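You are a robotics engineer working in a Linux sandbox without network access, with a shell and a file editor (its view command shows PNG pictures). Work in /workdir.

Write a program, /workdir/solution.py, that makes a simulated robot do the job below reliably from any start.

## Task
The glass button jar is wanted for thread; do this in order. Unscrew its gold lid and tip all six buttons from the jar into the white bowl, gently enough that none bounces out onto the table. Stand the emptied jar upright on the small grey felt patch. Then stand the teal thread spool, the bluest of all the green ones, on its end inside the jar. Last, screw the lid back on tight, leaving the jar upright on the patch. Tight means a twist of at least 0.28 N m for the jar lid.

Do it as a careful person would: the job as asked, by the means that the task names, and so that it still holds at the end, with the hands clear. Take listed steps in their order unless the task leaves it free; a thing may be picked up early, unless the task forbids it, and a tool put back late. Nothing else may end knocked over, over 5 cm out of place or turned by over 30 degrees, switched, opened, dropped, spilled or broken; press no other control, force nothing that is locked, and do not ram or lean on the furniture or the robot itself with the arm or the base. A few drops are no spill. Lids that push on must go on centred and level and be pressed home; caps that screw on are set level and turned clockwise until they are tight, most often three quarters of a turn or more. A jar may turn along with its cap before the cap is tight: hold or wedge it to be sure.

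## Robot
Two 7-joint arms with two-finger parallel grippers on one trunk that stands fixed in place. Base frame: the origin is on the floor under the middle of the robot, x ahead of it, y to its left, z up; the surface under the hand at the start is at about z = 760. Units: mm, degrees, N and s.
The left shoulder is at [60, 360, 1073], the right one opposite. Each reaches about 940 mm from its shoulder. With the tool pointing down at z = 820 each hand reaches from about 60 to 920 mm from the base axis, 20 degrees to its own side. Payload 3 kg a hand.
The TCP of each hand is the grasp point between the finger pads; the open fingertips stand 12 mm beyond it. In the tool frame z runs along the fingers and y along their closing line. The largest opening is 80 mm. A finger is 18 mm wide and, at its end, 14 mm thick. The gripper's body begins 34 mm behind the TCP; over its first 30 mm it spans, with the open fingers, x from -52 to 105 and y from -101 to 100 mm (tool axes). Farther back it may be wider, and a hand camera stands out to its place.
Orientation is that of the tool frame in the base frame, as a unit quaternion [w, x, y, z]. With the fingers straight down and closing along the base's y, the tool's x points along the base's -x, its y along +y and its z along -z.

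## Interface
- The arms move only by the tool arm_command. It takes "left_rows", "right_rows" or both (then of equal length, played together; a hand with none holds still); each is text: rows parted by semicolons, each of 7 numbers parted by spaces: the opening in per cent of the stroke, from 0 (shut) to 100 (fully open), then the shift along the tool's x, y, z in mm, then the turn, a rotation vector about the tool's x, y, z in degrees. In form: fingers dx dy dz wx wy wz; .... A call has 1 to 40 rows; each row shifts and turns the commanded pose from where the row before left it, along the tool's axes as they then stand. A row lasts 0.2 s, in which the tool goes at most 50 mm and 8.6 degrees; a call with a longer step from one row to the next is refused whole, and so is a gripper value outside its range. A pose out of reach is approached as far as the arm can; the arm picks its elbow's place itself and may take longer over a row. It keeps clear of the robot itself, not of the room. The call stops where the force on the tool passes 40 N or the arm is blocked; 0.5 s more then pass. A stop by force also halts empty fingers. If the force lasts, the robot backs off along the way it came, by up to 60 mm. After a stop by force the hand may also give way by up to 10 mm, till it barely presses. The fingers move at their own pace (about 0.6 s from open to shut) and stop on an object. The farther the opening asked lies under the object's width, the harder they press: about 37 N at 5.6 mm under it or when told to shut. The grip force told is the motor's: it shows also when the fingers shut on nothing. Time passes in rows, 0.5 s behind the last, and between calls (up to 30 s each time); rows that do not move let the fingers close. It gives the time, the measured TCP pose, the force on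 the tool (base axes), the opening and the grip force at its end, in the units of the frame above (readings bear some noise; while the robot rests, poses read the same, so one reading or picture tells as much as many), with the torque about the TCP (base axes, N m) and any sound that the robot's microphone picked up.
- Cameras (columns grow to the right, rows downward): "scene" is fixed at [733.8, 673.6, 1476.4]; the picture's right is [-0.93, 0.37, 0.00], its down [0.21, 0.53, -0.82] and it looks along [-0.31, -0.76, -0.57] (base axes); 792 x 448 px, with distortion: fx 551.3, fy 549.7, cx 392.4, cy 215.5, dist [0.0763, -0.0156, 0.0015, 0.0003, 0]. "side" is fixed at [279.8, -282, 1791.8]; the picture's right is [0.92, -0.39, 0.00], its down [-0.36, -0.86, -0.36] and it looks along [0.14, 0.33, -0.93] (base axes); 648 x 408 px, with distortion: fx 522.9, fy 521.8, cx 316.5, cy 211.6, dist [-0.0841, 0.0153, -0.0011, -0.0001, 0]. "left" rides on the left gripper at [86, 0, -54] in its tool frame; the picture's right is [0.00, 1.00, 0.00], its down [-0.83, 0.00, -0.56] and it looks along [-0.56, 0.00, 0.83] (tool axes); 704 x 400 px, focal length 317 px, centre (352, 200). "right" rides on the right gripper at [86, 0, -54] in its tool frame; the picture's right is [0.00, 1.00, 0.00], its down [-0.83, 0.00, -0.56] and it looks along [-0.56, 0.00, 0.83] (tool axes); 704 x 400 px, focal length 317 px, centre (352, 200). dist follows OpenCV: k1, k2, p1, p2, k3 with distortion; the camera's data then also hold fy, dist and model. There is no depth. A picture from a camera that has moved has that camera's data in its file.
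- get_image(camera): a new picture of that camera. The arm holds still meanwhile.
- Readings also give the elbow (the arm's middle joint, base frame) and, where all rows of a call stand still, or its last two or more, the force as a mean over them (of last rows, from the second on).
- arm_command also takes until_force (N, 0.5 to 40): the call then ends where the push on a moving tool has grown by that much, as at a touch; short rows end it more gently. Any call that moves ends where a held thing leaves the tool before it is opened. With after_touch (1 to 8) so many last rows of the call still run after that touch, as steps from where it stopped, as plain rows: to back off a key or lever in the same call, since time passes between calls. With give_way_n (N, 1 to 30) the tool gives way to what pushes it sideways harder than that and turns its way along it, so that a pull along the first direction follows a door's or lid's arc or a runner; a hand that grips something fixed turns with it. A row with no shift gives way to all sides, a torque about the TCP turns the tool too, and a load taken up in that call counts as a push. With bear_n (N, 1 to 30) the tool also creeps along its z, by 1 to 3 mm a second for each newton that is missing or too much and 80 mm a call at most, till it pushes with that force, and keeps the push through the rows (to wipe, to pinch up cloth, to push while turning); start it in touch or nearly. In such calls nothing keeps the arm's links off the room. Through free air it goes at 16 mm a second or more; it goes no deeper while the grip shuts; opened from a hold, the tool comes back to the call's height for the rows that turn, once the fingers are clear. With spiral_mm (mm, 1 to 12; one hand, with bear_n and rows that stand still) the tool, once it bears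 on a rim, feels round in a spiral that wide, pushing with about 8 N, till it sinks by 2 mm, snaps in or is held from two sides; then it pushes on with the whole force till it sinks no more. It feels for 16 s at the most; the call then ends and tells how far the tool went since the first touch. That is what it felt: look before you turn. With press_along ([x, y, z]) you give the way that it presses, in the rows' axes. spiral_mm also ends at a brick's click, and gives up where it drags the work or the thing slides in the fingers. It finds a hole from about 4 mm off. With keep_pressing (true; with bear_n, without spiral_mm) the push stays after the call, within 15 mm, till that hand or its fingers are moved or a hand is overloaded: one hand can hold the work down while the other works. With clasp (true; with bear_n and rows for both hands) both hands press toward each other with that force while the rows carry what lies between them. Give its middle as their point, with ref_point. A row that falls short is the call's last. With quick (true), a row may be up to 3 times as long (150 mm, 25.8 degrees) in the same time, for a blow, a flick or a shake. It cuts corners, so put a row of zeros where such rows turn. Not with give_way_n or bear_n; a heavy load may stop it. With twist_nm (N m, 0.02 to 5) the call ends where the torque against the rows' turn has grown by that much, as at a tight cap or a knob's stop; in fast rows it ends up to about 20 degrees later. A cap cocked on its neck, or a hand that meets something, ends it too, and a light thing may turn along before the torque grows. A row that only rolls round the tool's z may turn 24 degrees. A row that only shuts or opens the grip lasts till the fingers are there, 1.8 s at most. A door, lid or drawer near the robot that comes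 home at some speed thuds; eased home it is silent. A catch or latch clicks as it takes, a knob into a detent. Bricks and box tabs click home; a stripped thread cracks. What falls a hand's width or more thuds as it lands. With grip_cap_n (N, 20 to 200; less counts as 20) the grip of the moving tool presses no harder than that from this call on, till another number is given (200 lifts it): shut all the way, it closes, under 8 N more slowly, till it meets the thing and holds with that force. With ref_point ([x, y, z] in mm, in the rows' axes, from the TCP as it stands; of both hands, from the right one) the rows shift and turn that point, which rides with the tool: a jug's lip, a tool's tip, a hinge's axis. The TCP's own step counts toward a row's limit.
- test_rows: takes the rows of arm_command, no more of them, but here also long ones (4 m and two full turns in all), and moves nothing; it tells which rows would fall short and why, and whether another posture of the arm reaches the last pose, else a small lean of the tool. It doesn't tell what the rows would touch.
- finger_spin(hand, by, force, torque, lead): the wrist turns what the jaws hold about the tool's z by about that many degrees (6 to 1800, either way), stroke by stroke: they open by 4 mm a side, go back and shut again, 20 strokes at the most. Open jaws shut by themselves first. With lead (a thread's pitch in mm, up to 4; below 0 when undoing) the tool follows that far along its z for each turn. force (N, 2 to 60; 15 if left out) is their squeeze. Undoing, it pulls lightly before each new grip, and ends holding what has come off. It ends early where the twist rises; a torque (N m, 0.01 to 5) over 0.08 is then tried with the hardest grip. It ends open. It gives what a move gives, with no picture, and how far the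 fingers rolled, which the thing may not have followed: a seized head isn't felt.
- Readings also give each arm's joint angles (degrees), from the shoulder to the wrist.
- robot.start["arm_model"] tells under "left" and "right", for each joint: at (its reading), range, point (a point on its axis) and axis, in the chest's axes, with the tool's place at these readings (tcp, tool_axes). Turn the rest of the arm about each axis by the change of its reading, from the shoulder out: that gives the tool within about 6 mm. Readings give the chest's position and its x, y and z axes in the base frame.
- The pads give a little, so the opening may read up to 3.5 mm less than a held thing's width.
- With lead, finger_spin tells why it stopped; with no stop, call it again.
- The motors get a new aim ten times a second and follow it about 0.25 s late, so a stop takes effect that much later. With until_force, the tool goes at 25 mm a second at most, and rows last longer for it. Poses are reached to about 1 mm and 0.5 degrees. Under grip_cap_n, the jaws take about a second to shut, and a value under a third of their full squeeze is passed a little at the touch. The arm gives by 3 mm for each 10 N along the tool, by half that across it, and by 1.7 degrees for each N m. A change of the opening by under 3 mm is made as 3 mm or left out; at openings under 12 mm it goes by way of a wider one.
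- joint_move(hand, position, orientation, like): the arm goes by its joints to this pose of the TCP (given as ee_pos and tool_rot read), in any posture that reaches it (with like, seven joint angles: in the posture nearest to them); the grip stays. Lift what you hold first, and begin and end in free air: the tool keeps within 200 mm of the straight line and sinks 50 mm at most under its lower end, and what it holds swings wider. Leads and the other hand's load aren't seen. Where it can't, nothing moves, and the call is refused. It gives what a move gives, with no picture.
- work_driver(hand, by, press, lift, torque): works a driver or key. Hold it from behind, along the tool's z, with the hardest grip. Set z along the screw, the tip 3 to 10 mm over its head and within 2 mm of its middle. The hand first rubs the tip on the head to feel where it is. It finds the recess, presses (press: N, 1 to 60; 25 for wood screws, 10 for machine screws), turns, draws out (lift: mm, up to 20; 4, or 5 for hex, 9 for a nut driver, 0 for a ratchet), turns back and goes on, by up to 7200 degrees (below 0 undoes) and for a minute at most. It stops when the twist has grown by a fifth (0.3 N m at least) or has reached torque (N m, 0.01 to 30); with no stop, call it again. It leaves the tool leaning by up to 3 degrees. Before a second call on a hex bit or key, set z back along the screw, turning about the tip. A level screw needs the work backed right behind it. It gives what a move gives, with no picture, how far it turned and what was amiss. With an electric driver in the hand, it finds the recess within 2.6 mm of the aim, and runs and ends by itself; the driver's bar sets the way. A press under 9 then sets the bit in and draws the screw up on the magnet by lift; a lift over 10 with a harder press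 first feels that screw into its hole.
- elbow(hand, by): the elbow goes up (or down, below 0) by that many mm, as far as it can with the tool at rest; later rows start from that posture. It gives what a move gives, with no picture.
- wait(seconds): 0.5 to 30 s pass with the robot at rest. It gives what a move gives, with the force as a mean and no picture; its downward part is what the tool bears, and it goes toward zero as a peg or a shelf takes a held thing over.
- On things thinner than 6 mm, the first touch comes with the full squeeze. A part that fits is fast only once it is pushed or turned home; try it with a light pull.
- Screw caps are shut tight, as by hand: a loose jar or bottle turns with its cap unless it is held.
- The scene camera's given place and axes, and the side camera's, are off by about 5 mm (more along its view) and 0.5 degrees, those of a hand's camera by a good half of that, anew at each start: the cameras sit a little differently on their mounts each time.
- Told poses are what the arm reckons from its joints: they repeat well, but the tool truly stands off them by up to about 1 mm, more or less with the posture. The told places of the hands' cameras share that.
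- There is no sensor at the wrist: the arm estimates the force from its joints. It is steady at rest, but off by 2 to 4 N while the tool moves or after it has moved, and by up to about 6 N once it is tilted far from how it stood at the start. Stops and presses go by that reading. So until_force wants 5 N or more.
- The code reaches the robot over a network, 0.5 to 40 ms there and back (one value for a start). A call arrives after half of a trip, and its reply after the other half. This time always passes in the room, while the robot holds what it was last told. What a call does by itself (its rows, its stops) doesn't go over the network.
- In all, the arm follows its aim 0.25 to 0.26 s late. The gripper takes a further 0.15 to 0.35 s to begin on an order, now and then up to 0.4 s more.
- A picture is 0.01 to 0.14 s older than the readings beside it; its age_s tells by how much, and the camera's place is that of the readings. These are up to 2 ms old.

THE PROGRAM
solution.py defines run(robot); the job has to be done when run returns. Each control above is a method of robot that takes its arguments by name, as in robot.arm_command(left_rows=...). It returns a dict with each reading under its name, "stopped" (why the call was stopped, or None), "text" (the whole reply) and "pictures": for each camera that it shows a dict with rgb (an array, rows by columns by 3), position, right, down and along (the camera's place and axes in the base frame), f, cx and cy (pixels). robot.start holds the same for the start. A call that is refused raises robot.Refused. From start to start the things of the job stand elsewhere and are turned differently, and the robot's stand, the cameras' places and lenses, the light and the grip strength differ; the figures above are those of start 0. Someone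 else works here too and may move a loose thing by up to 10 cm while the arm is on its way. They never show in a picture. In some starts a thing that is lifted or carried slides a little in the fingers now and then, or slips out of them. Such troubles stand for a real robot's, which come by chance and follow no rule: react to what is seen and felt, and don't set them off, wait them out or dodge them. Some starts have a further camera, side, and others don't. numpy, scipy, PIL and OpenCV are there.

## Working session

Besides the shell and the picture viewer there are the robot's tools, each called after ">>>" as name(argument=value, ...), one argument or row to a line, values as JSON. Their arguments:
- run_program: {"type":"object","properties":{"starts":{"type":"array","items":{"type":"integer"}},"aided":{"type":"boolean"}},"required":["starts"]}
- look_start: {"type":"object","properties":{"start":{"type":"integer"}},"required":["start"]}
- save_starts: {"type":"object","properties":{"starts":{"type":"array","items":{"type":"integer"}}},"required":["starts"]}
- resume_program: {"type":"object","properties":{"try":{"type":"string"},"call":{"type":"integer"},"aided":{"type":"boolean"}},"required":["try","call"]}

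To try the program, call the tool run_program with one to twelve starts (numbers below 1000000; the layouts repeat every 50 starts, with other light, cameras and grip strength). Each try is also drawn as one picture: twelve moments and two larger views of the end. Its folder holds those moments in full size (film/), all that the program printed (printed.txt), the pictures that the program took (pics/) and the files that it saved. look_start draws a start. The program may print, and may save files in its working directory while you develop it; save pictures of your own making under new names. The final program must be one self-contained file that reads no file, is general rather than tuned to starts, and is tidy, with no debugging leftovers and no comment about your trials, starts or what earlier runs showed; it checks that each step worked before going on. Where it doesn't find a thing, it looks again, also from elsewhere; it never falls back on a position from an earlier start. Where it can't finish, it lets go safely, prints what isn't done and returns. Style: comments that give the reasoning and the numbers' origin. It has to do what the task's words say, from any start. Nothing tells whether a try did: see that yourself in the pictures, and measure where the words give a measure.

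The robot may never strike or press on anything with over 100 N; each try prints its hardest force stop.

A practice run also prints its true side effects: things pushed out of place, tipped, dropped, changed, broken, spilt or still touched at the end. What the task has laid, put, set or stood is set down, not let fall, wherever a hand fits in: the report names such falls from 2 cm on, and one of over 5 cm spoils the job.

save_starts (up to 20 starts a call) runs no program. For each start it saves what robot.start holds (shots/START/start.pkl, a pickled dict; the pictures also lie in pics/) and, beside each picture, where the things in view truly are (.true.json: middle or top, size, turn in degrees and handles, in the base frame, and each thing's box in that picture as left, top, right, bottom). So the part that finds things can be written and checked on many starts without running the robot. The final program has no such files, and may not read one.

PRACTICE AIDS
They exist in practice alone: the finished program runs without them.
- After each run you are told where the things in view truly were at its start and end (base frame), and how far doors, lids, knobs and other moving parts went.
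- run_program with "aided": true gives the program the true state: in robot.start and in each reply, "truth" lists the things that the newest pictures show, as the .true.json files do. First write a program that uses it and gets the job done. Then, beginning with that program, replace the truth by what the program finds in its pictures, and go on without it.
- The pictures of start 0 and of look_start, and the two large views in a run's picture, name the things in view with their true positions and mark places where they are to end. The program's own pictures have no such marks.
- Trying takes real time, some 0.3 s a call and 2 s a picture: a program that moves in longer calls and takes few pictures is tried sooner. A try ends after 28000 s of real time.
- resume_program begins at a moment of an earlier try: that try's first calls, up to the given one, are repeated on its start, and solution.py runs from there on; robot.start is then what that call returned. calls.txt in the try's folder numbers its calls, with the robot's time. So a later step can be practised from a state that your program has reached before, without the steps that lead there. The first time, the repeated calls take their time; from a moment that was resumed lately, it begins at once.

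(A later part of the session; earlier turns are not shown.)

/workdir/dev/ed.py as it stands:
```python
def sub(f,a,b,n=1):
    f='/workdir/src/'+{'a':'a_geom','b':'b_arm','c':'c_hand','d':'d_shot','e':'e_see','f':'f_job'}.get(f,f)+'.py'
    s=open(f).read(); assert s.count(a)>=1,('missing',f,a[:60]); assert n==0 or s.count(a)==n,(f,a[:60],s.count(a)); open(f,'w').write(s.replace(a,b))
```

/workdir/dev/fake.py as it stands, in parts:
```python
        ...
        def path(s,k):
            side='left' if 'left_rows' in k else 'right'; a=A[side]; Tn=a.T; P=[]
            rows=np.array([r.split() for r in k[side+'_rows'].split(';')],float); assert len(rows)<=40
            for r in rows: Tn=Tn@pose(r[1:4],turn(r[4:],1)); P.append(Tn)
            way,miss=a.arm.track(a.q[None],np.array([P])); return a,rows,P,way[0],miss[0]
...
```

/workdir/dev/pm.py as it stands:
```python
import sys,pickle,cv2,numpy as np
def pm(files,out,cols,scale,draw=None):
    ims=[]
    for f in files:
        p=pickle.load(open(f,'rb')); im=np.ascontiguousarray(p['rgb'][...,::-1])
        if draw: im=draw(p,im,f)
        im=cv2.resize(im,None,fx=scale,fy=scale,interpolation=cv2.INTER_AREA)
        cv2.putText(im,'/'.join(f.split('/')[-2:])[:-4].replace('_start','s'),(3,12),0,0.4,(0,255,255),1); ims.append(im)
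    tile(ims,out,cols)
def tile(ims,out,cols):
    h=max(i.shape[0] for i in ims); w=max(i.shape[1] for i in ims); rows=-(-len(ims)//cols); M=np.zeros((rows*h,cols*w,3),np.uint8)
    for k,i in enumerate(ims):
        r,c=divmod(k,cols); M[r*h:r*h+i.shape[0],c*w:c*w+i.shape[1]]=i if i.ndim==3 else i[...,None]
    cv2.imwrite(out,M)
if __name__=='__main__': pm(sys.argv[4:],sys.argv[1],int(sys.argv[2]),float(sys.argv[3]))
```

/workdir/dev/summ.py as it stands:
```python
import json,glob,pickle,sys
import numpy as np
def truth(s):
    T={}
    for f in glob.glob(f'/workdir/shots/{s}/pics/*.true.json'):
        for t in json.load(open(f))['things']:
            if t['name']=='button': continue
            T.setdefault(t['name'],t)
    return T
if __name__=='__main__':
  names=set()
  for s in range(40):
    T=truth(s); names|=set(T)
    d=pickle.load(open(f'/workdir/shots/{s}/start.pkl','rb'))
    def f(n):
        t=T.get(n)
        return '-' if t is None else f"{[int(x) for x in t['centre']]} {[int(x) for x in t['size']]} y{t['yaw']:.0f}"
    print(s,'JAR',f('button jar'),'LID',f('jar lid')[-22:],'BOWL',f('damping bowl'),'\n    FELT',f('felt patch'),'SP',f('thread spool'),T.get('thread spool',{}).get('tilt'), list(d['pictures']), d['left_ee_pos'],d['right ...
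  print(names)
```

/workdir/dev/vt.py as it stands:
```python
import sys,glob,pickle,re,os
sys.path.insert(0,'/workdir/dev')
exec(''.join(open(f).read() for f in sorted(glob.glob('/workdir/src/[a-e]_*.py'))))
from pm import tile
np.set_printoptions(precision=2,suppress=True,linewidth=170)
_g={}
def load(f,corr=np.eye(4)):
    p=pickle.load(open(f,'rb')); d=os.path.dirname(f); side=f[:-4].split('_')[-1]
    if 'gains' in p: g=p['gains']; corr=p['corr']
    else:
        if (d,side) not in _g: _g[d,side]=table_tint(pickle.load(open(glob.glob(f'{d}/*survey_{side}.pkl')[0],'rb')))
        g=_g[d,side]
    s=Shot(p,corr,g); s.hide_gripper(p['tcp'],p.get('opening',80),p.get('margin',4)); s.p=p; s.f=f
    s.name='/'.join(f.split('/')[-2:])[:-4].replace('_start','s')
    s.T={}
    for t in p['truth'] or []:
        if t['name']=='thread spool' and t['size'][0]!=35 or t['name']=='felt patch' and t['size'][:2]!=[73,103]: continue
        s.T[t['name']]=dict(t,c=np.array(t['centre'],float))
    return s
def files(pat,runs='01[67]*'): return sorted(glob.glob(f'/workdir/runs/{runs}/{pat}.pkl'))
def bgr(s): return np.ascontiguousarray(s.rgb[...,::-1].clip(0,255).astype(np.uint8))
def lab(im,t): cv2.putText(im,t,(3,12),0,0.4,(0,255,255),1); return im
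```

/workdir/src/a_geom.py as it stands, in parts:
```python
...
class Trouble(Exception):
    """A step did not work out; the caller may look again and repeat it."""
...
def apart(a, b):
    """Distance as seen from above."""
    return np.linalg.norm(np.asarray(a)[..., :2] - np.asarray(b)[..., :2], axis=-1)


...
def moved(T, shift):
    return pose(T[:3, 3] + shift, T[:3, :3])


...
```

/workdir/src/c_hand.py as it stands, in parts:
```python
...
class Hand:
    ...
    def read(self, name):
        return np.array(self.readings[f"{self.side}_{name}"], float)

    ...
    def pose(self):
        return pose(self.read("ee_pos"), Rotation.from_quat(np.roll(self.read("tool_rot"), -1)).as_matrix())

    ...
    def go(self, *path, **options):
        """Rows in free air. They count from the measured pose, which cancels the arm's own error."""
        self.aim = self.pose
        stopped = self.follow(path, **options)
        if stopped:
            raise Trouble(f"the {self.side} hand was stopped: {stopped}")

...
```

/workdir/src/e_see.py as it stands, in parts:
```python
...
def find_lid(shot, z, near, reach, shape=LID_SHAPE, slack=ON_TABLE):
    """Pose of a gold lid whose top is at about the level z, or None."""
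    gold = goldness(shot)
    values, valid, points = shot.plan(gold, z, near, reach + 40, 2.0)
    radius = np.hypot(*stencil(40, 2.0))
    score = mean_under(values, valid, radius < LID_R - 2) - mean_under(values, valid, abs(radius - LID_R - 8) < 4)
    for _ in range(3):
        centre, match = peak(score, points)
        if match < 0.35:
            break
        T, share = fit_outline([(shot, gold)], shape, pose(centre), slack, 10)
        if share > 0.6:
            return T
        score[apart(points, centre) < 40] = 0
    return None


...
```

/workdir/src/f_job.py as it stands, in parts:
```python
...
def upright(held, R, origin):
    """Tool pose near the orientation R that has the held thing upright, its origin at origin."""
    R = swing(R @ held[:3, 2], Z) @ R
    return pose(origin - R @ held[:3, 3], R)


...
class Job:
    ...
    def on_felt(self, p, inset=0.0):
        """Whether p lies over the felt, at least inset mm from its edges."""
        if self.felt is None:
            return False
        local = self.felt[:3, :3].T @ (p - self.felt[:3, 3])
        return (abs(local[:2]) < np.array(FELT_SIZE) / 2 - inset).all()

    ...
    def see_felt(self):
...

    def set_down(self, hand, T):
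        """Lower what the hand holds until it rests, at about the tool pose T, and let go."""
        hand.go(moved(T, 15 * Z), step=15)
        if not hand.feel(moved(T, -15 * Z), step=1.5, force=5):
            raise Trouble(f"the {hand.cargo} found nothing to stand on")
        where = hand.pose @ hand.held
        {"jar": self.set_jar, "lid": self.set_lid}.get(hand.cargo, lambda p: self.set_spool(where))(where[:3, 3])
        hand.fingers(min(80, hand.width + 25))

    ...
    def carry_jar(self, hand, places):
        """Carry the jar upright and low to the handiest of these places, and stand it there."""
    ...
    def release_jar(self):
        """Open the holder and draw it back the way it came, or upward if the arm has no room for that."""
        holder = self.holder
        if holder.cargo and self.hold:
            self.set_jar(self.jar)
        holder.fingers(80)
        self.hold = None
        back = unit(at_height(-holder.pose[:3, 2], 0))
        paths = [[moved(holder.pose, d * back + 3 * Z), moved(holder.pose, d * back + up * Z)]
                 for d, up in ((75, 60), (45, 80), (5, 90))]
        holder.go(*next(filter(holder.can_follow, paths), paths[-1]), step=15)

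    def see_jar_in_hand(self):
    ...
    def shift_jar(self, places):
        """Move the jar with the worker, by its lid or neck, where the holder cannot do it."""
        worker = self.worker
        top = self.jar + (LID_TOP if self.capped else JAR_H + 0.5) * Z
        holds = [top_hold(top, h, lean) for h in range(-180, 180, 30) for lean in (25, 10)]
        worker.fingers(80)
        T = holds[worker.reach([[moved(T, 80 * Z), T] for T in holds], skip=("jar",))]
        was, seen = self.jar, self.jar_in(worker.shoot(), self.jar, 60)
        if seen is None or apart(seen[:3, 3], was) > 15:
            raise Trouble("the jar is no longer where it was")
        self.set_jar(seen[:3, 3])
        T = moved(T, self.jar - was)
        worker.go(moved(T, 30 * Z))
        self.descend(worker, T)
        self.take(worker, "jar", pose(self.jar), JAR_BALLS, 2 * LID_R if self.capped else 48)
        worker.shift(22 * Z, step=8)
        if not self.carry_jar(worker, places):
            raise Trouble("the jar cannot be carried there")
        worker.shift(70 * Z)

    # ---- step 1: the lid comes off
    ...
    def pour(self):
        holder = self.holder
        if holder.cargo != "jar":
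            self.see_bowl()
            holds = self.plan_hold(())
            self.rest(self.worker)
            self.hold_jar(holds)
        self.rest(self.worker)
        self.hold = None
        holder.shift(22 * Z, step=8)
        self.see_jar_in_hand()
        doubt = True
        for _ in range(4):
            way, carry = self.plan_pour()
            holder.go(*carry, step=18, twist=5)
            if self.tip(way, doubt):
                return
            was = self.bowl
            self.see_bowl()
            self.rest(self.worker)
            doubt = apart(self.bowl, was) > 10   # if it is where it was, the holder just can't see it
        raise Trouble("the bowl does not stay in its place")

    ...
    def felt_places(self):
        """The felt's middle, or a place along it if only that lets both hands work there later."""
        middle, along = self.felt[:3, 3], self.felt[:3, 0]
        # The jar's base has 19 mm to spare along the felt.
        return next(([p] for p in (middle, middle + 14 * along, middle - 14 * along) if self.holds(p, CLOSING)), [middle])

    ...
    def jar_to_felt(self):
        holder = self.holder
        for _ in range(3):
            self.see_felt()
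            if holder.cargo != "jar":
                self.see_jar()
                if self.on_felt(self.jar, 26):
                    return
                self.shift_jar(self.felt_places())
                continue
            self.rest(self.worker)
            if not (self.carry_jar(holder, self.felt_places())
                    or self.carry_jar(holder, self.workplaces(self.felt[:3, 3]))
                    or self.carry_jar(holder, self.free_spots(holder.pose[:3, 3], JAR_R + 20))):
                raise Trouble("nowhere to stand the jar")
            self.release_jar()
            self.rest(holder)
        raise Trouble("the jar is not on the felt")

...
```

```bash
cd /workdir; python3 - <<'P'
exec(open('dev/ed.py').read())
sub('f','''        holder.go(*next(filter(holder.can_follow, paths), paths[-1]), step=15)
''','''        first, last = next(filter(holder.can_follow, paths), paths[-1])
        # A stretched arm swerves by 15 mm if it sets off briskly, and would brush the jar.
        shift = (first - holder.pose)[:3, 3]
        holder.go(*(moved(holder.pose, s * s * shift) for s in np.linspace(0, 1, 30)[1:]), last, step=15)
''')
sub('f','''    def set_down(self, hand, T):
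        """Lower what the hand holds until it rests, at about the tool pose T, and let go."""
        hand.go(moved(T, 15 * Z), step=15)
''','''    def set_down(self, hand, T, above=15):
        """Lower what the hand holds until it rests, at about the tool pose T, and let go."""
        hand.go(moved(T, above * Z), step=above)
''')
sub('f','''        worker.shift(22 * Z, step=8)
        if not self.carry_jar(worker, places):
            raise Trouble("the jar cannot be carried there")
        worker.shift(70 * Z)
''','''        if places and apart(places[0], self.jar) < 45:   # so short a way needs only to clear the felt's edge
            worker.shift(7 * Z, step=3)
            self.set_down(worker, upright(worker.held, worker.pose[:3, :3], places[0]), 5)
        else:
            worker.shift(22 * Z, step=8)
            if not self.carry_jar(worker, places):
                raise Trouble("the jar cannot be carried there")
        worker.shift(70 * Z)
''')
sub('f','''                if self.on_felt(self.jar, 26):
                    return
                self.shift_jar(self.felt_places())
''','''                if self.on_felt(self.jar, 29):   # the radius of its foot
                    return
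                self.shift_jar([self.felt[:3, 3]] if self.capped else self.felt_places())
''')
sub('f','''        for _ in range(3):
            self.see_felt()
            if holder.cargo != "jar":''','''        for _ in range(4):
            self.see_felt()
            if holder.cargo != "jar":''')
P
time python3 dev/fake.py $(seq 0 39) | awk '{ if ($0 !~ /\| Done\.$/) print; else n++ } END {print n, "plain Done"}'
```

```text
1: t 487 cpu 7 calls 359 felt [0. 0.] tilt 150 fall 56 turn 10 | While standing the spool in the jar: the left arm fell short / Done.
14: t 431 cpu 6 calls 318 felt [ 0. -0.] tilt 150 fall 56 turn 11 | While standing the spool in the jar: the left arm fell short / Done.
17: t 500 cpu 6 calls 364 felt [-0.  0.] tilt 150 fall 57 turn 11 | While standing the spool in the jar: the left arm fell short / Done.
20: t 437 cpu 5 calls 322 felt [-0.  0.] tilt 150 fall 57 turn 11 | While standing the spool in the jar: the left arm fell short / Done.
21: t 492 cpu 6 calls 359 felt [-0. -0.] tilt 150 fall 57 turn 10 | While standing the spool in the jar: the left arm fell short / Done.
23: t 491 cpu 6 calls 359 felt [-0. -0.] tilt 150 fall 57 turn 11 | While standing the spool in the jar: the left arm fell short / Done.
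24: t 466 cpu 6 calls 343 felt [ 0. -0.] tilt 150 fall 56 turn 11 | While unscrewing the lid: the left arm fell short / While letting go: the left arm fell short / Done.
36: t 437 cpu 7 calls 322 felt [ 0. -0.] tilt 150 fall 57 turn 11 | While standing the spool in the jar: the left arm fell short / Done.
32 plain Done
real	2m17.600s
user	4m17.322s
sys	0m5.084s
```

```bash
cd /workdir; for n in 1 14 17 20 21 23 24 36; do echo == $n; grep -v "rank\|shot\|fit_out" /tmp/fake/$n/log.txt | grep -B4 -m1 '!!' | cut -c1-140; c=$(grep -m1 '!!' /tmp/fake/$n/log.txt | awk '{print $1}'); awk -v c=$c '$1>=c-1 && $1<=c' /tmp/fake/$n/poses.txt | sed 's/ R .*//; s/F.*q/q/'; done
```

```text
== 1
 170  234.9         <spool_shift -> [0. 0. 0.]  
 172  239.1         STOP arm_command touch F [0, 0, 0] [0, 0, 0]
 172  239.1         left.feel T[745.5 136.6 803.4] z[-18  29 -94] -> True T[745.5 136.5 809.8] z[-18  29 -94] 
 174  243.7         TEXT out of reach
 174  243.7         !! roll_spool the left arm fell short
173 arm_c L [786.6,161.3,813.0] o0 q[17,80,8,25,-21,91,-37]
174 arm_c L [782.0,154.3,877.0] o0 q[20,67,-3,38,-10,89,-38]
== 14
 170  235.0         <spool_shift -> [0. 0. 0.]  
 172  239.2         STOP arm_command touch F [0, 0, 0] [0, 0, 0]
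 172  239.2         left.feel T[745.5 136.6 803.4] z[-18  29 -94] -> True T[745.5 136.5 809.8] z[-18  29 -94] 
 174  243.8         TEXT out of reach
 174  243.8         !! roll_spool the left arm fell short
173 arm_c L [786.6,161.3,813.0] o0 q[17,80,8,25,-21,92,-37]
174 arm_c L [783.0,152.9,881.2] o0 q[20,71,-2,32,-10,93,-39]
== 17
 173  238.2         <spool_shift -> [0. 0. 0.]  
 175  242.4         STOP arm_command touch F [0, 0, 0] [0, 0, 0]
 175  242.4         left.feel T[745.5 136.6 803.4] z[-18  29 -94] -> True T[745.5 136.5 809.8] z[-18  29 -94] 
 177  247.0         TEXT out of reach
 177  247.0         !! roll_spool the left arm fell short
176 arm_c L [786.6,161.3,813.0] o0 q[17,80,8,25,-21,91,-37]
177 arm_c L [781.9,154.3,876.9] o0 q[20,67,-3,38,-10,89,-38]
== 20
 168  229.2         <spool_shift -> [0. 0. 0.]  
 170  233.4         STOP arm_command touch F [0, 0, 0] [0, 0, 0]
 170  233.4         left.feel T[745.5 136.6 803.4] z[-18  29 -94] -> True T[745.5 136.5 809.8] z[-18  29 -94] 
 172  238.0         TEXT out of reach
 172  238.0         !! roll_spool the left arm fell short
171 arm_c L [786.6,161.3,813.0] o0 q[17,80,8,25,-21,91,-37]
172 arm_c L [781.9,154.3,876.9] o0 q[20,67,-3,38,-10,89,-38]
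== 21
 168  230.9         <spool_shift -> [0. 0. 0.]  
 170  235.1         STOP arm_command touch F [0, 0, 0] [0, 0, 0]
 170  235.1         left.feel T[745.5 136.6 803.4] z[-18  29 -94] -> True T[745.5 136.5 809.8] z[-18  29 -94] 
 172  239.7         TEXT out of reach
 172  239.7         !! roll_spool the left arm fell short
171 arm_c L [786.6,161.3,813.0] o0 q[17,80,8,25,-21,91,-37]
172 arm_c L [782.1,154.1,877.2] o0 q[20,68,-3,38,-10,89,-38]
== 23
 170  231.7         <spool_shift -> [0. 0. 0.]  
 172  235.9         STOP arm_command touch F [0, 0, 0] [0, 0, 0]
 172  235.9         left.feel T[745.5 136.6 803.4] z[-18  29 -94] -> True T[745.5 136.5 809.8] z[-18  29 -94] 
 174  240.5         TEXT out of reach
 174  240.5         !! roll_spool the left arm fell short
173 arm_c L [786.6,161.3,813.0] o0 q[17,80,8,25,-21,92,-37]
174 arm_c L [783.0,152.9,881.0] o0 q[20,71,-2,32,-10,92,-39]
== 24
 103  126.6       left.fingers 0 -> None opening 53.0 
 103  126.6   <grip_lid -> [325.  137.  864.6]  
 105  133.0   left.feel T[324.6 137.7 880.3] z[ 21 -37 -91] -> False T[324.6 137.7 880.3] z[ 21 -37 -91] 
 106  134.7   TEXT out of reach
 106  134.7   !! open_jar the left arm fell short
105 arm_c L [324.6,137.7,880.3] o53 q[42,-9,10,165,102,5,-109]
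106 arm_c L [340.1,174.3,918.9] o53 q[36,-23,7,174,70,10,-85]
== 36
 170  233.1         <spool_shift -> [0. 0. 0.]  
 172  237.3         STOP arm_command touch F [0, 0, 0] [0, 0, 0]
 172  237.3         left.feel T[745.5 136.6 803.4] z[-18  29 -94] -> True T[745.5 136.5 809.8] z[-18  29 -94] 
 174  241.9         TEXT out of reach
 174  241.9         !! roll_spool the left arm fell short
173 arm_c L [786.6,161.3,813.0] o0 q[17,80,9,25,-21,91,-37]
174 arm_c L [782.1,154.2,877.2] o0 q[20,68,-3,38,-10,89,-38]
```

```bash
cd /workdir; ./mk d
```

```text
2178 solution.py
```

>>> run_program(
  starts=[38,32,24,1,39,34,13,16],
  aided=true,
)

```text
start 38: the program ran to its end; ended at 526 s after 380 calls; force stops 0; side effects: none; picture: runs/037_start38/film.png
truly, at the start (base frame, mm): button jar middle [281.0, 93.0, 809.0], turned 93.0 degrees; damping bowl middle [330.0, -151.0, 786.0], turned 122.0 degrees; button middle [269.0, 85.0, 766.0], turned 133.0 degrees; button middle [293.0, 87.0, 766.0], turned 173.0 degrees; button middle [269.0, 99.0, 769.0], turned -147.0 degrees; button middle [282.0, 79.0, 769.0], turned -107.0 degrees; felt patch middle [274.0, 296.0, 761.0], turned 118.0 degrees; thread spool middle [708.0, 189.0, 778.0], turned 31.0 degrees; snap press lever middle [712.0, -160.0, 1070.0], turned to -0.0 degrees (shut 0.0, open 32.0); jar lid middle [281.0, 93.0, 854.0], turned 93.0 degrees; moss green thread spool middle [518.0, 328.0, 775.0], turned 34.0 degrees; forest green thread spool middle [546.0, 345.0, 775.0], turned 33.0 degrees; lint roller middle [569.0, 446.0, 785.0], turned 1.0 degrees; forest green thread spool middle [551.0, 244.0, 775.0], turned 33.0 degrees; forest green thread spool middle [578.0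, 258.0, 775.0], turned 33.0 degrees; handwheel middle [655.0, 631.0, 975.0], turned to -0.0 degrees (shut 0.0, open 360.0)
truly, at the end (base frame, mm): button jar middle [272.0, 297.0, 812.0], turned -140.0 degrees; damping bowl middle [330.0, -151.0, 786.0], turned 122.0 degrees; button middle [331.0, -138.0, 771.0], turned -12.0 degrees; button middle [311.0, -148.0, 769.0], turned 103.0 degrees; button middle [347.0, -149.0, 769.0], turned 98.0 degrees; button middle [314.0, -173.0, 773.0], turned -13.0 degrees; button middle [335.0, -169.0, 769.0], turned 84.0 degrees; button middle [329.0, -160.0, 773.0], turned 136.0 degrees; felt patch middle [274.0, 296.0, 761.0], turned 118.0 degrees; thread spool middle [270.0, 297.0, 795.0], turned 148.0 degrees; jar lid middle [272.0, 297.0, 857.0], turned -170.0 degrees; stitch length dial middle [594.0, 701.0, 978.0], turned to -20.0 degrees (shut -60.0, open 60.0); handwheel middle [655.0, 631.0, 975.0], turned to -0.0 degrees (shut 0.0, open 360.0); linen square middle [504.0, -523.0, 773.0], its own corners [[370.0, -402.0, 773.0], [378.0, -639.0, 774.0], [621.0, -636.0, 773.0], [614.0, -399.0, 774.0]], 100% lying open; pressing mat middle [500.0, -520.0, 766.0], turned -89.0 degrees; stitch pattern dial middle [594.0, 701.0, 895.0], turned to -60.0 degrees (shut -60.0, open 60.0)
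truly, parts that move: snap press lever turns from 0 (shut) to 32 (open) degrees: -0 at the start, -0 to -0 on the way, -0 at the end; handwheel turns from 0 (shut) to 360 (open) degrees: -0 at the start, -0 to -0 on the way, -0 at the end; press ram slides from 0 (shut) to 39 (open) mm: -0 at the start, -0 to -0 on the way, -0 at the end; stitch length dial turns from -60 (shut) to 60 (open) degrees: -20 at the start, -20 to -20 on the way, -20 at the end; stitch pattern dial turns from -60 (shut) to 60 (open) degrees: -60 at the start, -60 to -60 on the way, -60 at the end; lint roller drum turns from 0 (shut) to 360 (open) degrees: 0 at the start, 0 to 0 on the way, 0 at the end
The lid is tightened to about 0.65 N m.
Done.

start 32: the program ran to its end; ended at 668 s after 480 calls; force stops 0; side effects: none; picture: runs/037_start32/film.png
truly, at the start (base frame, mm): button jar middle [451.0, -160.0, 809.0], turned -165.0 degrees; damping bowl middle [323.0, -105.0, 786.0], turned -178.0 degrees; button middle [455.0, -147.0, 766.0], turned -85.0 degrees; button middle [447.0, -173.0, 769.0], turned -45.0 degrees; button middle [441.0, -150.0, 769.0], turned 35.0 degrees; felt patch middle [278.0, 319.0, 761.0], turned 74.0 degrees; thread spool middle [758.0, 139.0, 778.0], turned 31.0 degrees; snap press lever middle [762.0, -210.0, 1070.0], turned to -0.0 degrees (shut 0.0, open 32.0); forest green thread spool middle [601.0, 194.0, 775.0], turned 33.0 degrees; forest green thread spool middle [628.0, 208.0, 775.0], turned 33.0 degrees; taped bottle green thread spool middle [636.0, 136.0, 777.0], turned 34.0 degrees; taped forest green thread spool middle [654.0, 226.0, 776.0], turned 33.0 degrees; taped jade green thread spool middle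 [664.0, 156.0, 777.0], turned 34.0 degrees; taped bottle green thread spool middle [609.0, 116.0, 777.0], turned 34.0 degrees; moss green thread spool middle [568.0, 278.0, 775.0], turned 34.0 degrees; taped leaf green thread spool middle [697.0, 170.0, 777.0], turned 34.0 degrees
truly, at the end (base frame, mm): button jar middle [275.0, 320.0, 812.0], turned -155.0 degrees; damping bowl middle [323.0, -105.0, 786.0], turned -178.0 degrees; button middle [317.0, -91.0, 772.0], turned -173.0 degrees; button middle [306.0, -112.0, 772.0], turned 165.0 degrees; button middle [312.0, -92.0, 769.0], turned -177.0 degrees; button middle [339.0, -98.0, 769.0], turned -45.0 degrees; button middle [312.0, -116.0, 769.0], turned -127.0 degrees; button middle [304.0, -120.0, 776.0], turned 80.0 degrees; felt patch middle [275.0, 319.0, 761.0], turned 74.0 degrees; thread spool middle [274.0, 322.0, 795.0], turned -152.0 degrees; jar lid middle [275.0, 320.0, 857.0], turned 147.0 degrees; stitch length dial middle [644.0, 651.0, 978.0], turned to -20.0 degrees (shut -60.0, open 60.0); bobbin winder shaft middle [695.0, 640.0, 1039.0], turned to 0.0 degrees (shut 0.0, open 360.0); bobbin winder lever middle [687.0, 692.0, 1043.0], slid to 0.0 (shut 0.0, open 20.0); handwheel middle [705.0, 581.0, 975.0], turned to -0.0 degrees (shut 0.0, open 360.0)
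truly, parts that move: snap press lever turns from 0 (shut) to 32 (open) degrees: -0 at the start, -0 to -0 on the way, -0 at the end; press ram slides from 0 (shut) to 39 (open) mm: -0 at the start, -0 to -0 on the way, -0 at the end; handwheel turns from 0 (shut) to 360 (open) degrees: -0 at the start, -0 to -0 on the way, -0 at the end; bobbin winder shaft turns from 0 (shut) to 360 (open) degrees: 0 at the start, 0 to 0 on the way, 0 at the end; stitch length dial turns from -60 (shut) to 60 (open) degrees: -20 at the start, -20 to -20 on the way, -20 at the end; bobbin winder lever slides from 0 (shut) to 20 (open) mm: 0 at the start, 0 to 0 on the way, 0 at the end; lint roller drum turns from 0 (shut) to 360 (open) degrees: 0 at the start, 0 to 0 on the way, 0 at the end; stitch pattern dial turns from -60 (shut) to 60 (open) degrees: -60 at the start, -60 to -60 on the way, -60 at the end
While screwing the lid on: the lid does not sit on the neck
While screwing the lid on: the arm has no room to turn the lid here
The lid is tightened to about 0.51 N m.
Done.

start 24: the program ran to its end; ended at 466 s after 341 calls; force stops 0; side effects: none; picture: runs/037_start24/film.png
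truly, at the start (base frame, mm): button jar middle [325.0, 137.0, 809.0], turned -151.0 degrees; damping bowl middle [356.0, -237.0, 786.0], turned 76.0 degrees; button middle [313.0, 130.0, 766.0], turned -151.0 degrees; button middle [337.0, 130.0, 766.0], turned -111.0 degrees; button middle [325.0, 151.0, 766.0], turned -71.0 degrees; button middle [325.0, 123.0, 769.0], turned -31.0 degrees; button middle [337.0, 144.0, 769.0], turned 9.0 degrees; button middle [313.0, 144.0, 769.0], turned 49.0 degrees; felt patch middle [276.0, -45.0, 761.0], turned 172.0 degrees; thread spool middle [758.0, 39.0, 778.0], turned 31.0 degrees; snap press lever middle [762.0, -310.0, 1070.0], turned to -0.0 degrees (shut 0.0, open 32.0); handwheel middle [705.0, 481.0, 975.0], turned to -0.0 degrees (shut 0.0, open 360.0); bobbin winder shaft middle [695.0, 540.0, 1039.0], turned to 0.0 degrees (shut 0.0, open 360.0); stitch length dial middle [644.0, 551.0, 978.0], turned to -20.0 degrees (shut -60.0, open 60.0); lint roller middle [619.0, 296.0, 785.0], turned 1.0 degrees; forest green thread spool middle [596.0, 195.0, 775.0], turned 33.0 degrees
truly, at the end (base frame, mm): button jar middle [278.0, -45.0, 812.0], turned -41.0 degrees; damping bowl middle [356.0, -237.0, 786.0], turned 76.0 degrees; button middle [341.0, -249.0, 772.0], turned -27.0 degrees; button middle [366.0, -255.0, 775.0], turned -6.0 degrees; button middle [366.0, -243.0, 771.0], turned 39.0 degrees; button middle [375.0, -236.0, 772.0], turned -9.0 degrees; button middle [353.0, -256.0, 769.0], turned 70.0 degrees; button middle [339.0, -230.0, 772.0], turned 101.0 degrees; felt patch middle [278.0, -44.0, 761.0], turned 172.0 degrees; thread spool middle [277.0, -42.0, 795.0], turned 152.0 degrees
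truly, parts that move: snap press lever turns from 0 (shut) to 32 (open) degrees: -0 at the start, -0 to -0 on the way, -0 at the end; handwheel turns from 0 (shut) to 360 (open) degrees: -0 at the start, -0 to -0 on the way, -0 at the end; bobbin winder shaft turns from 0 (shut) to 360 (open) degrees: 0 at the start, 0 to 0 on the way, 0 at the end; stitch length dial turns from -60 (shut) to 60 (open) degrees: -20 at the start, -20 to -20 on the way, -20 at the end; press ram slides from 0 (shut) to 39 (open) mm: -0 at the start, -0 to -0 on the way, -0 at the end; bobbin winder lever slides from 0 (shut) to 20 (open) mm: 0 at the start, 0 to 0 on the way, 0 at the end; lint roller drum turns from 0 (shut) to 360 (open) degrees: 0 at the start, -0.3 to 0 on the way, -0.3 at the end
The lid is tightened to about 0.71 N m.
Done.

start 1: the program ran to its end; ended at 456 s after 323 calls; force stops 0; side effects: none; picture: runs/037_start1/film.png
truly, at the start (base frame, mm): button jar middle [339.0, -18.0, 809.0], turned -24.0 degrees; damping bowl middle [372.0, -281.0, 786.0], turned 147.0 degrees; button middle [326.0, -13.0, 769.0], turned 136.0 degrees; felt patch middle [336.0, 448.0, 761.0], turned 133.0 degrees; thread spool middle [758.0, 139.0, 778.0], turned 31.0 degrees; snap press lever middle [762.0, -210.0, 1070.0], turned to -0.0 degrees (shut 0.0, open 32.0); press ram middle [822.0, -210.0, 922.0], slid to -0.0 (shut 0.0, open 39.0); sticky tape roll middle [692.0, -283.0, 805.0], turned -8.0 degrees; handwheel middle [705.0, 581.0, 975.0], turned to -0.0 degrees (shut 0.0, open 360.0); tape dispenser middle [670.0, -280.0, 787.0], turned -8.0 degrees; bobbin winder shaft middle [695.0, 640.0, 1039.0], turned to 0.0 degrees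 (shut 0.0, open 360.0); tailors chalk middle [552.0, -269.0, 763.0], turned -70.0 degrees; moss green thread spool middle [568.0, 278.0, 775.0], turned 34.0 degrees; forest green thread spool middle [596.0, 295.0, 775.0], turned 33.0 degrees; lint roller middle [619.0, 396.0, 785.0], turned 1.0 degrees; stitch length dial middle [644.0, 651.0, 978.0], turned to -20.0 degrees (shut -60.0, open 60.0)
truly, at the end (base frame, mm): button jar middle [338.0, 450.0, 812.0], turned 101.0 degrees; damping bowl middle [372.0, -281.0, 786.0], turned 147.0 degrees; button middle [389.0, -274.0, 769.0], turned 76.0 degrees; button middle [367.0, -288.0, 769.0], turned 50.0 degrees; button middle [367.0, -263.0, 769.0], turned -79.0 degrees; button middle [397.0, -294.0, 773.0], turned 131.0 degrees; button middle [349.0, -299.0, 774.0], turned 142.0 degrees; button middle [368.0, -263.0, 772.0], turned -33.0 degrees; felt patch middle [338.0, 449.0, 761.0], turned 133.0 degrees; thread spool middle [336.0, 448.0, 795.0], turned -166.0 degrees; jar lid middle [338.0, 450.0, 857.0], turned 155.0 degrees; stitch length dial middle [644.0, 651.0, 978.0], turned to -20.0 degrees (shut -60.0, open 60.0); bobbin winder shaft middle [695.0, 640.0, 1039.0], turned to 0.0 degrees (shut 0.0, open 360.0); bobbin winder lever middle [687.0, 692.0, 1043.0], slid to 0.0 (shut 0.0, open 20.0); handwheel middle [705.0, 581.0, 975.0], turned to -0.0 degrees (shut 0.0, open 360.0)
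truly, parts that move: snap press lever turns from 0 (shut) to 32 (open) degrees: -0 at the start, -0 to -0 on the way, -0 at the end; press ram slides from 0 (shut) to 39 (open) mm: -0 at the start, -0 to -0 on the way, -0 at the end; handwheel turns from 0 (shut) to 360 (open) degrees: -0 at the start, -0 to -0 on the way, -0 at the end; bobbin winder shaft turns from 0 (shut) to 360 (open) degrees: 0 at the start, 0 to 0 on the way, 0 at the end; stitch length dial turns from -60 (shut) to 60 (open) degrees: -20 at the start, -20 to -20 on the way, -20 at the end; lint roller drum turns from 0 (shut) to 360 (open) degrees: 0 at the start, 0 to 0 on the way, 0 at the end; power switch slides from 0 (shut) to 22 (open) mm: 0 at the start, 0 to 0 on the way, 0 at the end; stitch pattern dial turns from -60 (shut) to 60 (open) degrees: -60 at the start, -60 to -60 on the way, -60 at the end
The lid is tightened to about 0.90 N m.
Done.

start 39: the program ran to its end; ended at 597 s after 443 calls; force stops 0; side effects: none; picture: runs/037_start39/film.png
truly, at the start (base frame, mm): button jar middle [366.0, -73.0, 809.0], turned 158.0 degrees; damping bowl middle [419.0, -205.0, 786.0], turned 81.0 degrees; button middle [353.0, -68.0, 766.0], turned 158.0 degrees; button middle [355.0, -82.0, 769.0], turned -82.0 degrees; button middle [379.0, -78.0, 769.0], turned -42.0 degrees; button middle [364.0, -59.0, 769.0], turned -2.0 degrees; felt patch middle [465.0, 509.0, 761.0], turned -47.0 degrees; thread spool middle [808.0, 189.0, 778.0], turned 31.0 degrees; snap press lever middle [812.0, -160.0, 1070.0], turned to -0.0 degrees (shut 0.0, open 32.0); press ram middle [872.0, -160.0, 922.0], slid to -0.0 (shut 0.0, open 39.0); sticky tape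 roll middle [742.0, -233.0, 805.0], turned -8.0 degrees; tape dispenser middle [720.0, -230.0, 787.0], turned -8.0 degrees; tailors chalk middle [602.0, -219.0, 763.0], turned -70.0 degrees; snap fastener middle [741.0, -93.0, 766.0], turned -90.0 degrees; jar lid middle [366.0, -73.0, 854.0], turned 158.0 degrees; snap fastener middle [770.0, -99.0, 766.0], turned -90.0 degrees
truly, at the end (base frame, mm): button jar middle [466.0, 512.0, 812.0], turned -147.0 degrees; damping bowl middle [419.0, -205.0, 786.0], turned 81.0 degrees; button middle [412.0, -188.0, 772.0], turned 131.0 degrees; button middle [427.0, -216.0, 769.0], turned 80.0 degrees; button middle [434.0, -195.0, 772.0], turned 125.0 degrees; button middle [423.0, -187.0, 769.0], turned -83.0 degrees; button middle [404.0, -204.0, 769.0], turned 7.0 degrees; button middle [399.0, -225.0, 773.0], turned 53.0 degrees; felt patch middle [465.0, 509.0, 761.0], turned -47.0 degrees; thread spool middle [465.0, 511.0, 795.0], turned 15.0 degrees; jar lid middle [466.0, 512.0, 857.0], turned 59.0 degrees
truly, parts that move: snap press lever turns from 0 (shut) to 32 (open) degrees: -0 at the start, -0 to -0 on the way, -0 at the end; press ram slides from 0 (shut) to 39 (open) mm: -0 at the start, -0 to -0 on the way, -0 at the end; lint roller drum turns from 0 (shut) to 360 (open) degrees: 0 at the start, 0 to 0 on the way, 0 at the end; stitch pattern dial turns from -60 (shut) to 60 (open) degrees: -60 at the start, -60 to -60 on the way, -60 at the end; handwheel turns from 0 (shut) to 360 (open) degrees: -0 at the start, -0 to -0 on the way, -0 at the end; power switch slides from 0 (shut) to 22 (open) mm: 0 at the start, 0 to 0 on the way, 0 at the end; stitch length dial turns from -60 (shut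) to 60 (open) degrees: -20 at the start, -20 to -20 on the way, -20 at the end
While screwing the lid on: the lid does not sit on the neck
The lid is tightened to about 0.79 N m.
Done.

start 34: the program ran to its end; ended at 556 s after 384 calls; force stops 1, the hardest at 40 N; side effects: none; picture: runs/037_start34/film.png
truly, at the start (base frame, mm): button jar middle [551.0, 157.0, 809.0], turned -143.0 degrees; damping bowl middle [416.0, -330.0, 786.0], turned 32.0 degrees; button middle [540.0, 149.0, 766.0], turned -143.0 degrees; button middle [553.0, 143.0, 769.0], turned -23.0 degrees; button middle [562.0, 165.0, 769.0], turned 17.0 degrees; button middle [538.0, 162.0, 769.0], turned 57.0 degrees; felt patch middle [395.0, 227.0, 761.0], turned 117.0 degrees; thread spool middle [858.0, 39.0, 778.0], turned 31.0 degrees; snap press lever middle [862.0, -310.0, 1070.0], turned to -0.0 degrees (shut 0.0, open 32.0); jar lid middle [551.0, 157.0, 854.0], turned -143.0 degrees; press ram middle [922.0, -310.0, 922.0], slid to -0.0 (shut 0.0, open 39.0); snap fastener middle [798.0, -201.0, 766.0], turned -90.0 degrees; snap fastener middle [791.0, -243.0, 766.0], turned -90.0 degrees; leaf green thread spool middle [740.0, -31.0, 777.0], turned 33.0 degrees; snap tray middle [810.0, -225.0, 767.0], turned -94.0 degrees; sticky tape roll middle [792.0, -383.0, 805.0], turned -8.0 degrees
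truly, at the end (base frame, mm): button jar middle [399.0, 226.0, 812.0], turned -88.0 degrees; damping bowl middle [416.0, -330.0, 786.0], turned 32.0 degrees; button middle [399.0, -339.0, 771.0], turned 142.0 degrees; button middle [401.0, -322.0, 769.0], turned -109.0 degrees; button middle [434.0, -337.0, 771.0], turned 21.0 degrees; button middle [421.0, -347.0, 769.0], turned -34.0 degrees; button middle [405.0, -346.0, 774.0], turned -43.0 degrees; button middle [424.0, -356.0, 775.0], turned 9.0 degrees; felt patch middle [397.0, 230.0, 761.0], turned 117.0 degrees; thread spool middle [388.0, 226.0, 795.0], turned 123.0 degrees; jar lid middle [399.0, 226.0, 857.0], turned -11.0 degrees
truly, parts that move: snap press lever turns from 0 (shut) to 32 (open) degrees: -0 at the start, -0 to -0 on the way, -0 at the end; press ram slides from 0 (shut) to 39 (open) mm: -0 at the start, -0 to -0 on the way, -0 at the end; stitch length dial turns from -60 (shut) to 60 (open) degrees: -20 at the start, -20 to -20 on the way, -20 at the end; bobbin winder shaft turns from 0 (shut) to 360 (open) degrees: 0 at the start, 0 to 0 on the way, 0 at the end; handwheel turns from 0 (shut) to 360 (open) degrees: -0 at the start, -0 to -0 on the way, -0 at the end; stitch pattern dial turns from -60 (shut) to 60 (open) degrees: -60 at the start, -60 to -60 on the way, -60 at the end; bobbin winder lever slides from 0 (shut) to 20 (open) mm: 0 at the start, 0 to 0 on the way, 0 at the end; lint roller drum turns from 0 (shut) to 360 (open) degrees: 0 at the start, 0 to 0 on the way, 0 at the end
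The lid is tightened to about 0.54 N m.
Done.

start 13: the program ran to its end; ended at 454 s after 310 calls; force stops 0; side effects: none; picture: runs/037_start13/film.png
truly, at the start (base frame, mm): button jar middle [473.0, 200.0, 809.0], turned 2.0 degrees; damping bowl middle [390.0, -202.0, 786.0], turned -91.0 degrees; button middle [487.0, 200.0, 766.0], turned 2.0 degrees; button middle [466.0, 212.0, 766.0], turned 42.0 degrees; button middle [466.0, 188.0, 766.0], turned 82.0 degrees; button middle [480.0, 212.0, 769.0], turned 122.0 degrees; button middle [459.0, 200.0, 769.0], turned 162.0 degrees; button middle [480.0, 188.0, 769.0], turned -158.0 degrees; felt patch middle [308.0, 337.0, 761.0], turned 99.0 degrees; thread spool middle [758.0, 189.0, 778.0], turned 31.0 degrees; jar lid middle [473.0, 200.0, 854.0], turned 2.0 degrees; snap press lever middle [762.0, -160.0, 1070.0], turned to -0.0 degrees (shut 0.0, open 32.0); tailors chalk middle [552.0, -219.0, 763.0], turned -70.0 degrees; stitch length dial middle [644.0, 701.0, 978.0], turned to -20.0 degrees (shut -60.0, open 60.0); leaf green thread spool middle [640.0, 119.0, 777.0], turned 33.0 degrees; snap fastener middle [691.0, -93.0, 766.0], turned -90.0 degrees
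truly, at the end (base frame, mm): button jar middle [305.0, 342.0, 812.0], turned 116.0 degrees; damping bowl middle [390.0, -202.0, 786.0], turned -91.0 degrees; button middle [383.0, -184.0, 771.0], turned 103.0 degrees; button middle [394.0, -204.0, 772.0], turned -65.0 degrees; button middle [407.0, -209.0, 769.0], turned -59.0 degrees; button middle [405.0, -185.0, 774.0], turned -33.0 degrees; button middle [374.0, -211.0, 769.0], turned 142.0 degrees; button middle [399.0, -187.0, 769.0], turned -30.0 degrees; felt patch middle [307.0, 337.0, 761.0], turned 99.0 degrees; thread spool middle [305.0, 339.0, 795.0], turned 175.0 degrees; jar lid middle [305.0, 342.0, 857.0], turned 100.0 degrees
truly, parts that move: snap press lever turns from 0 (shut) to 32 (open) degrees: -0 at the start, -0 to -0 on the way, -0 at the end; stitch length dial turns from -60 (shut) to 60 (open) degrees: -20 at the start, -20 to -20 on the way, -20 at the end; press ram slides from 0 (shut) to 39 (open) mm: -0 at the start, -0 to -0 on the way, -0 at the end; stitch pattern dial turns from -60 (shut) to 60 (open) degrees: -60 at the start, -60 to -60 on the way, -60 at the end
The lid is tightened to about 0.57 N m.
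Done.

start 16: the program ran to its end; ended at 449 s after 327 calls; force stops 0; side effects: none; picture: runs/037_start16/film.png
truly, at the start (base frame, mm): button jar middle [300.0, 230.0, 809.0], turned 94.0 degrees; damping bowl middle [286.0, -24.0, 786.0], turned -3.0 degrees; button middle [299.0, 244.0, 766.0], turned 94.0 degrees; button middle [289.0, 222.0, 766.0], turned 134.0 degrees; button middle [312.0, 224.0, 766.0], turned 174.0 degrees; button middle [288.0, 236.0, 769.0], turned -146.0 degrees; button middle [301.0, 216.0, 769.0], turned -106.0 degrees; felt patch middle [301.0, 336.0, 761.0], turned 101.0 degrees; thread spool middle [758.0, 89.0, 778.0], turned 31.0 degrees; stitch length dial middle [644.0, 601.0, 978.0], turned to -20.0 degrees (shut -60.0, open 60.0); snap press lever middle [762.0, -260.0, 1070.0], turned to -0.0 degrees (shut 0.0, open 32.0); bobbin winder shaft middle [695.0, 590.0, 1039.0], turned to 0.0 degrees (shut 0.0, open 360.0); bobbin winder lever middle [687.0, 642.0, 1043.0], slid to 0.0 (shut 0.0, open 20.0); handwheel middle [705.0, 531.0, 975.0], turned to -0.0 degrees (shut 0.0, open 360.0); stitch pattern dial middle [644.0, 601.0, 895.0], turned to -60.0 degrees (shut -60.0, open 60.0); speed slider middle [645.0, 750.0, 983.0], slid to 0.0 (shut 0.0, open 40.0)
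truly, at the end (base frame, mm): button jar middle [300.0, 336.0, 812.0], turned -160.0 degrees; damping bowl middle [286.0, -24.0, 786.0], turned -3.0 degrees; button middle [294.0, -36.0, 772.0], turned 40.0 degrees; button middle [271.0, -29.0, 773.0], turned 58.0 degrees; button middle [269.0, -16.0, 772.0], turned 167.0 degrees; button middle [300.0, -31.0, 769.0], turned -140.0 degrees; button middle [282.0, -9.0, 769.0], turned -2.0 degrees; button middle [273.0, -39.0, 773.0], turned -44.0 degrees; felt patch middle [301.0, 335.0, 761.0], turned 101.0 degrees; thread spool middle [299.0, 337.0, 795.0], turned 173.0 degrees; jar lid middle [300.0, 336.0, 857.0], turned 133.0 degrees; stitch length dial middle [644.0, 601.0, 978.0], turned to -20.0 degrees (shut -60.0, open 60.0); bobbin winder shaft middle [695.0, 590.0, 1039.0], turned to 0.0 degrees (shut 0.0, open 360.0); bobbin winder lever middle [687.0, 642.0, 1043.0], slid to 0.0 (shut 0.0, open 20.0); stitch pattern dial middle [644.0, 601.0, 895.0], turned to -60.0 degrees (shut -60.0, open 60.0); handwheel middle [705.0, 531.0, 975.0], turned to -0.0 degrees (shut 0.0, open 360.0)
truly, parts that move: stitch length dial turns from -60 (shut) to 60 (open) degrees: -20 at the start, -20 to -20 on the way, -20 at the end; snap press lever turns from 0 (shut) to 32 (open) degrees: -0 at the start, -0 to -0 on the way, -0 at the end; bobbin winder shaft turns from 0 (shut) to 360 (open) degrees: 0 at the start, 0 to 0 on the way, 0 at the end; bobbin winder lever slides from 0 (shut) to 20 (open) mm: 0 at the start, 0 to 0 on the way, 0 at the end; handwheel turns from 0 (shut) to 360 (open) degrees: -0 at the start, -0 to -0 on the way, -0 at the end; stitch pattern dial turns from -60 (shut) to 60 (open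) degrees: -60 at the start, -60 to -60 on the way, -60 at the end; speed slider slides from 0 (shut) to 40 (open) mm: 0 at the start, 0 to 0 on the way, 0 at the end; press ram slides from 0 (shut) to 39 (open) mm: -0 at the start, -0 to -0 on the way, -0 at the end
The lid is tightened to about 0.57 N m.
Done.
```

```bash
cd /workdir; ./st 037; grep "STOP" runs/037_start34/log.txt | grep -v "as much as" | cut -c1-220; python3 - <<'P'
exec(open('/workdir/dev/vt.py').read())
for f in sorted(files('*','037_start34')):
    s=load(f)
    if int(os.path.basename(f)[:3])>215 and 'thread spool' in s.T: print(s.name[7:],s.T['thread spool']['c'],s.T['thread spool'].get('tilt'), s.T.get('button jar',{}).get('c'))
P
```

```text
037_start1 127:thud 128:thud 162:insert_spool 165:roll_spool 182:pick_spoolF 201:pick_spoolT lean 0.18 lean 0.15 | jar [338, 450, 812] t0 patch [338, 449, 761] t0 spool [336, 448, 795] t0 lid [338, 450, 857] t0
037_start13 163:insert_spool 166:roll_spool 183:pick_spoolF 199:pick_spoolT lean 0.16 lean 0.14 | jar [305, 342, 812] t0 patch [307, 337, 761] t0 spool [305, 339, 795] t0 lid [305, 342, 857] t0
037_start16 132:thud 167:insert_spool 170:roll_spool 187:pick_spoolF 205:pick_spoolT lean 0.16 lean 0.16 | jar [300, 336, 812] t0 patch [301, 335, 761] t0 spool [299, 337, 795] t0 lid [300, 336, 857] t0
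037_start24 111:REFUSED 111:REFUSED 111:REFUSED 111:REFUSED 115:REFUSED 115:REFUSED 115:REFUSED 136:thud 173:insert_spool 178:roll_spool 195:pick_spoolF 212:pick_spoolT 218:REFUSED lean 0.41 lean 0.45 269:REFUSED 269:REFUSED | jar [278, -45, 812] t0 patch [278, -44, 761] t0 spool [277, -42, 795] t0 lid [278, -45, 857] t0
037_start32 131:thud 163:insert_spool 166:roll_spool 184:pick_spoolF 203:pick_spoolT lean 0.06 lean 0.18 275!seat_lid:the lid does not sit on the neck lean 0.04 335!lid_hand_over:the arm has no room to turn the lid here lean 0.21 358:shift_jar 454:shift_jar | jar [275, 320, 812] t0 patch [275, 319, 761] t0 spool [274, 322, 795] t0 lid [275, 320, 857] t0
037_start34 161:insert_spool 164:roll_spool 185:pick_spoolF 201:pick_spoolT lean 4.17 229:rock_jar lean 4.78 263:rock_jar lean 1.17 lean 1.15 | jar [399, 226, 812] t0 patch [397, 230, 761] t0 spool [388, 226, 795] t180 lid [399, 226, 857] t0
037_start38 127:thud 160:insert_spool 163:roll_spool 180:pick_spoolF 199:pick_spoolT lean 0.05 lean 0.15 244:shift_jar 284:REFUSED 352:shift_jar | jar [272, 297, 812] t0 patch [274, 296, 761] t0 spool [270, 297, 795] t180 lid [272, 297, 857] t0
037_start39 129:thud 152:shift_jar 181:insert_spool 186:roll_spool 203:pick_spoolF 222:pick_spoolT lean 0.05 lean 0.07 256:shift_jar 310!seat_lid:the lid does not sit on the neck lean 0.10 423:shift_jar | jar [466, 512, 812] t0 patch [465, 509, 761] t0 spool [465, 511, 795] t0 lid [466, 512, 857] t0
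 112  166.8       STOP arm_command stopped in row 13 (left hand): the force on the tool passed its limit at 40 N (the readings are from after the stop); the commanded pose is now the me F [-1.1, -0.3, 0.5] [3.0, 2.1, 2.0
 364  526.6     STOP arm_command stopped in row 5 (left hand): the torque grew by the amount asked; the commanded pose is now the measured one F [-0.2, 0.9, 0.3] [1.4, 1.2, 0.9]
216_line_up_right [395. 227. 896.] 178 [395. 228. 812.]
227_see_jar_left [389. 231. 795.] 169 [395. 228. 812.]
229_spool_in_jar_left [389. 231. 795.] 169 [395. 228. 812.]
231_see_jar_left [389. 231. 795.] 169 [395. 228. 812.]
238_hold_jar_right [389. 231. 795.] 169 [395. 228. 812.]
240_hold_jar_right [389. 231. 795.] 169 [395. 228. 812.]
242_hold_jar_right [389. 231. 795.] 169 [395. 228. 812.]
247_see_jar_in_hand_right [395. 229. 817.] 180 [395. 228. 834.]
251_see_jar_in_hand_right [390. 227. 819.] 168 [396. 227. 836.]
261_see_jar_left [402. 230. 795.] 168 [397. 228. 812.]
263_spool_in_jar_left [402. 230. 795.] 168 [397. 228. 812.]
265_see_jar_left [402. 230. 795.] 168 [397. 228. 812.]
272_hold_jar_right [402. 230. 795.] 168 [397. 228. 812.]
274_hold_jar_right [402. 230. 795.] 168 [397. 228. 812.]
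276_hold_jar_right [402. 230. 795.] 168 [397. 228. 812.]
281_see_jar_in_hand_right [403. 230. 818.] 168 [398. 228. 834.]
285_see_jar_in_hand_right [388. 227. 818.] 179 [398. 228. 835.]
295_see_jar_left [388. 226. 795.] 180 [398. 227. 812.]
297_spool_in_jar_left [388. 226. 795.] 180 [398. 227. 812.]
299_see_jar_left [388. 226. 795.] 180 [398. 227. 812.]
301_see_jar_left [388. 226. 795.] 180 [398. 227. 812.]
303_spool_in_jar_left [388. 226. 795.] 180 [398. 227. 812.]
305_see_jar_left [388. 226. 795.] 180 [398. 227. 812.]
307_see_lid_left [388. 226. 795.] 180 [398. 227. 812.]
312_pick_lid_left [388. 226. 795.] 180 [398. 227. 812.]
324_hold_jar_right [388. 226. 795.] 180 [398. 227. 812.]
326_hold_jar_right [388. 226. 795.] 180 [398. 227. 812.]
328_hold_jar_right [388. 226. 795.] 180 [398. 227. 812.]
334_see_jar_in_hand_right [388. 227. 795.] 180 [398. 227. 812.]
337_seat_lid_right [388. 227. 795.] 180 [398. 227. 812.]
339_seat_lid_right [388. 227. 795.] 180 [398. 227. 812.]
341_seat_lid_right [388. 227. 795.] 180 [398. 227. 812.]
343_seat_lid_right [388. 227. 795.] 180 [398. 227. 812.]
370_close_jar_right [388. 226. 795.] 180 [399. 227. 812.]
381_see_felt_left [388. 226. 795.] 180 [399. 226. 812.]
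383_see_jar_left [388. 226. 795.] 180 [399. 226. 812.]
```

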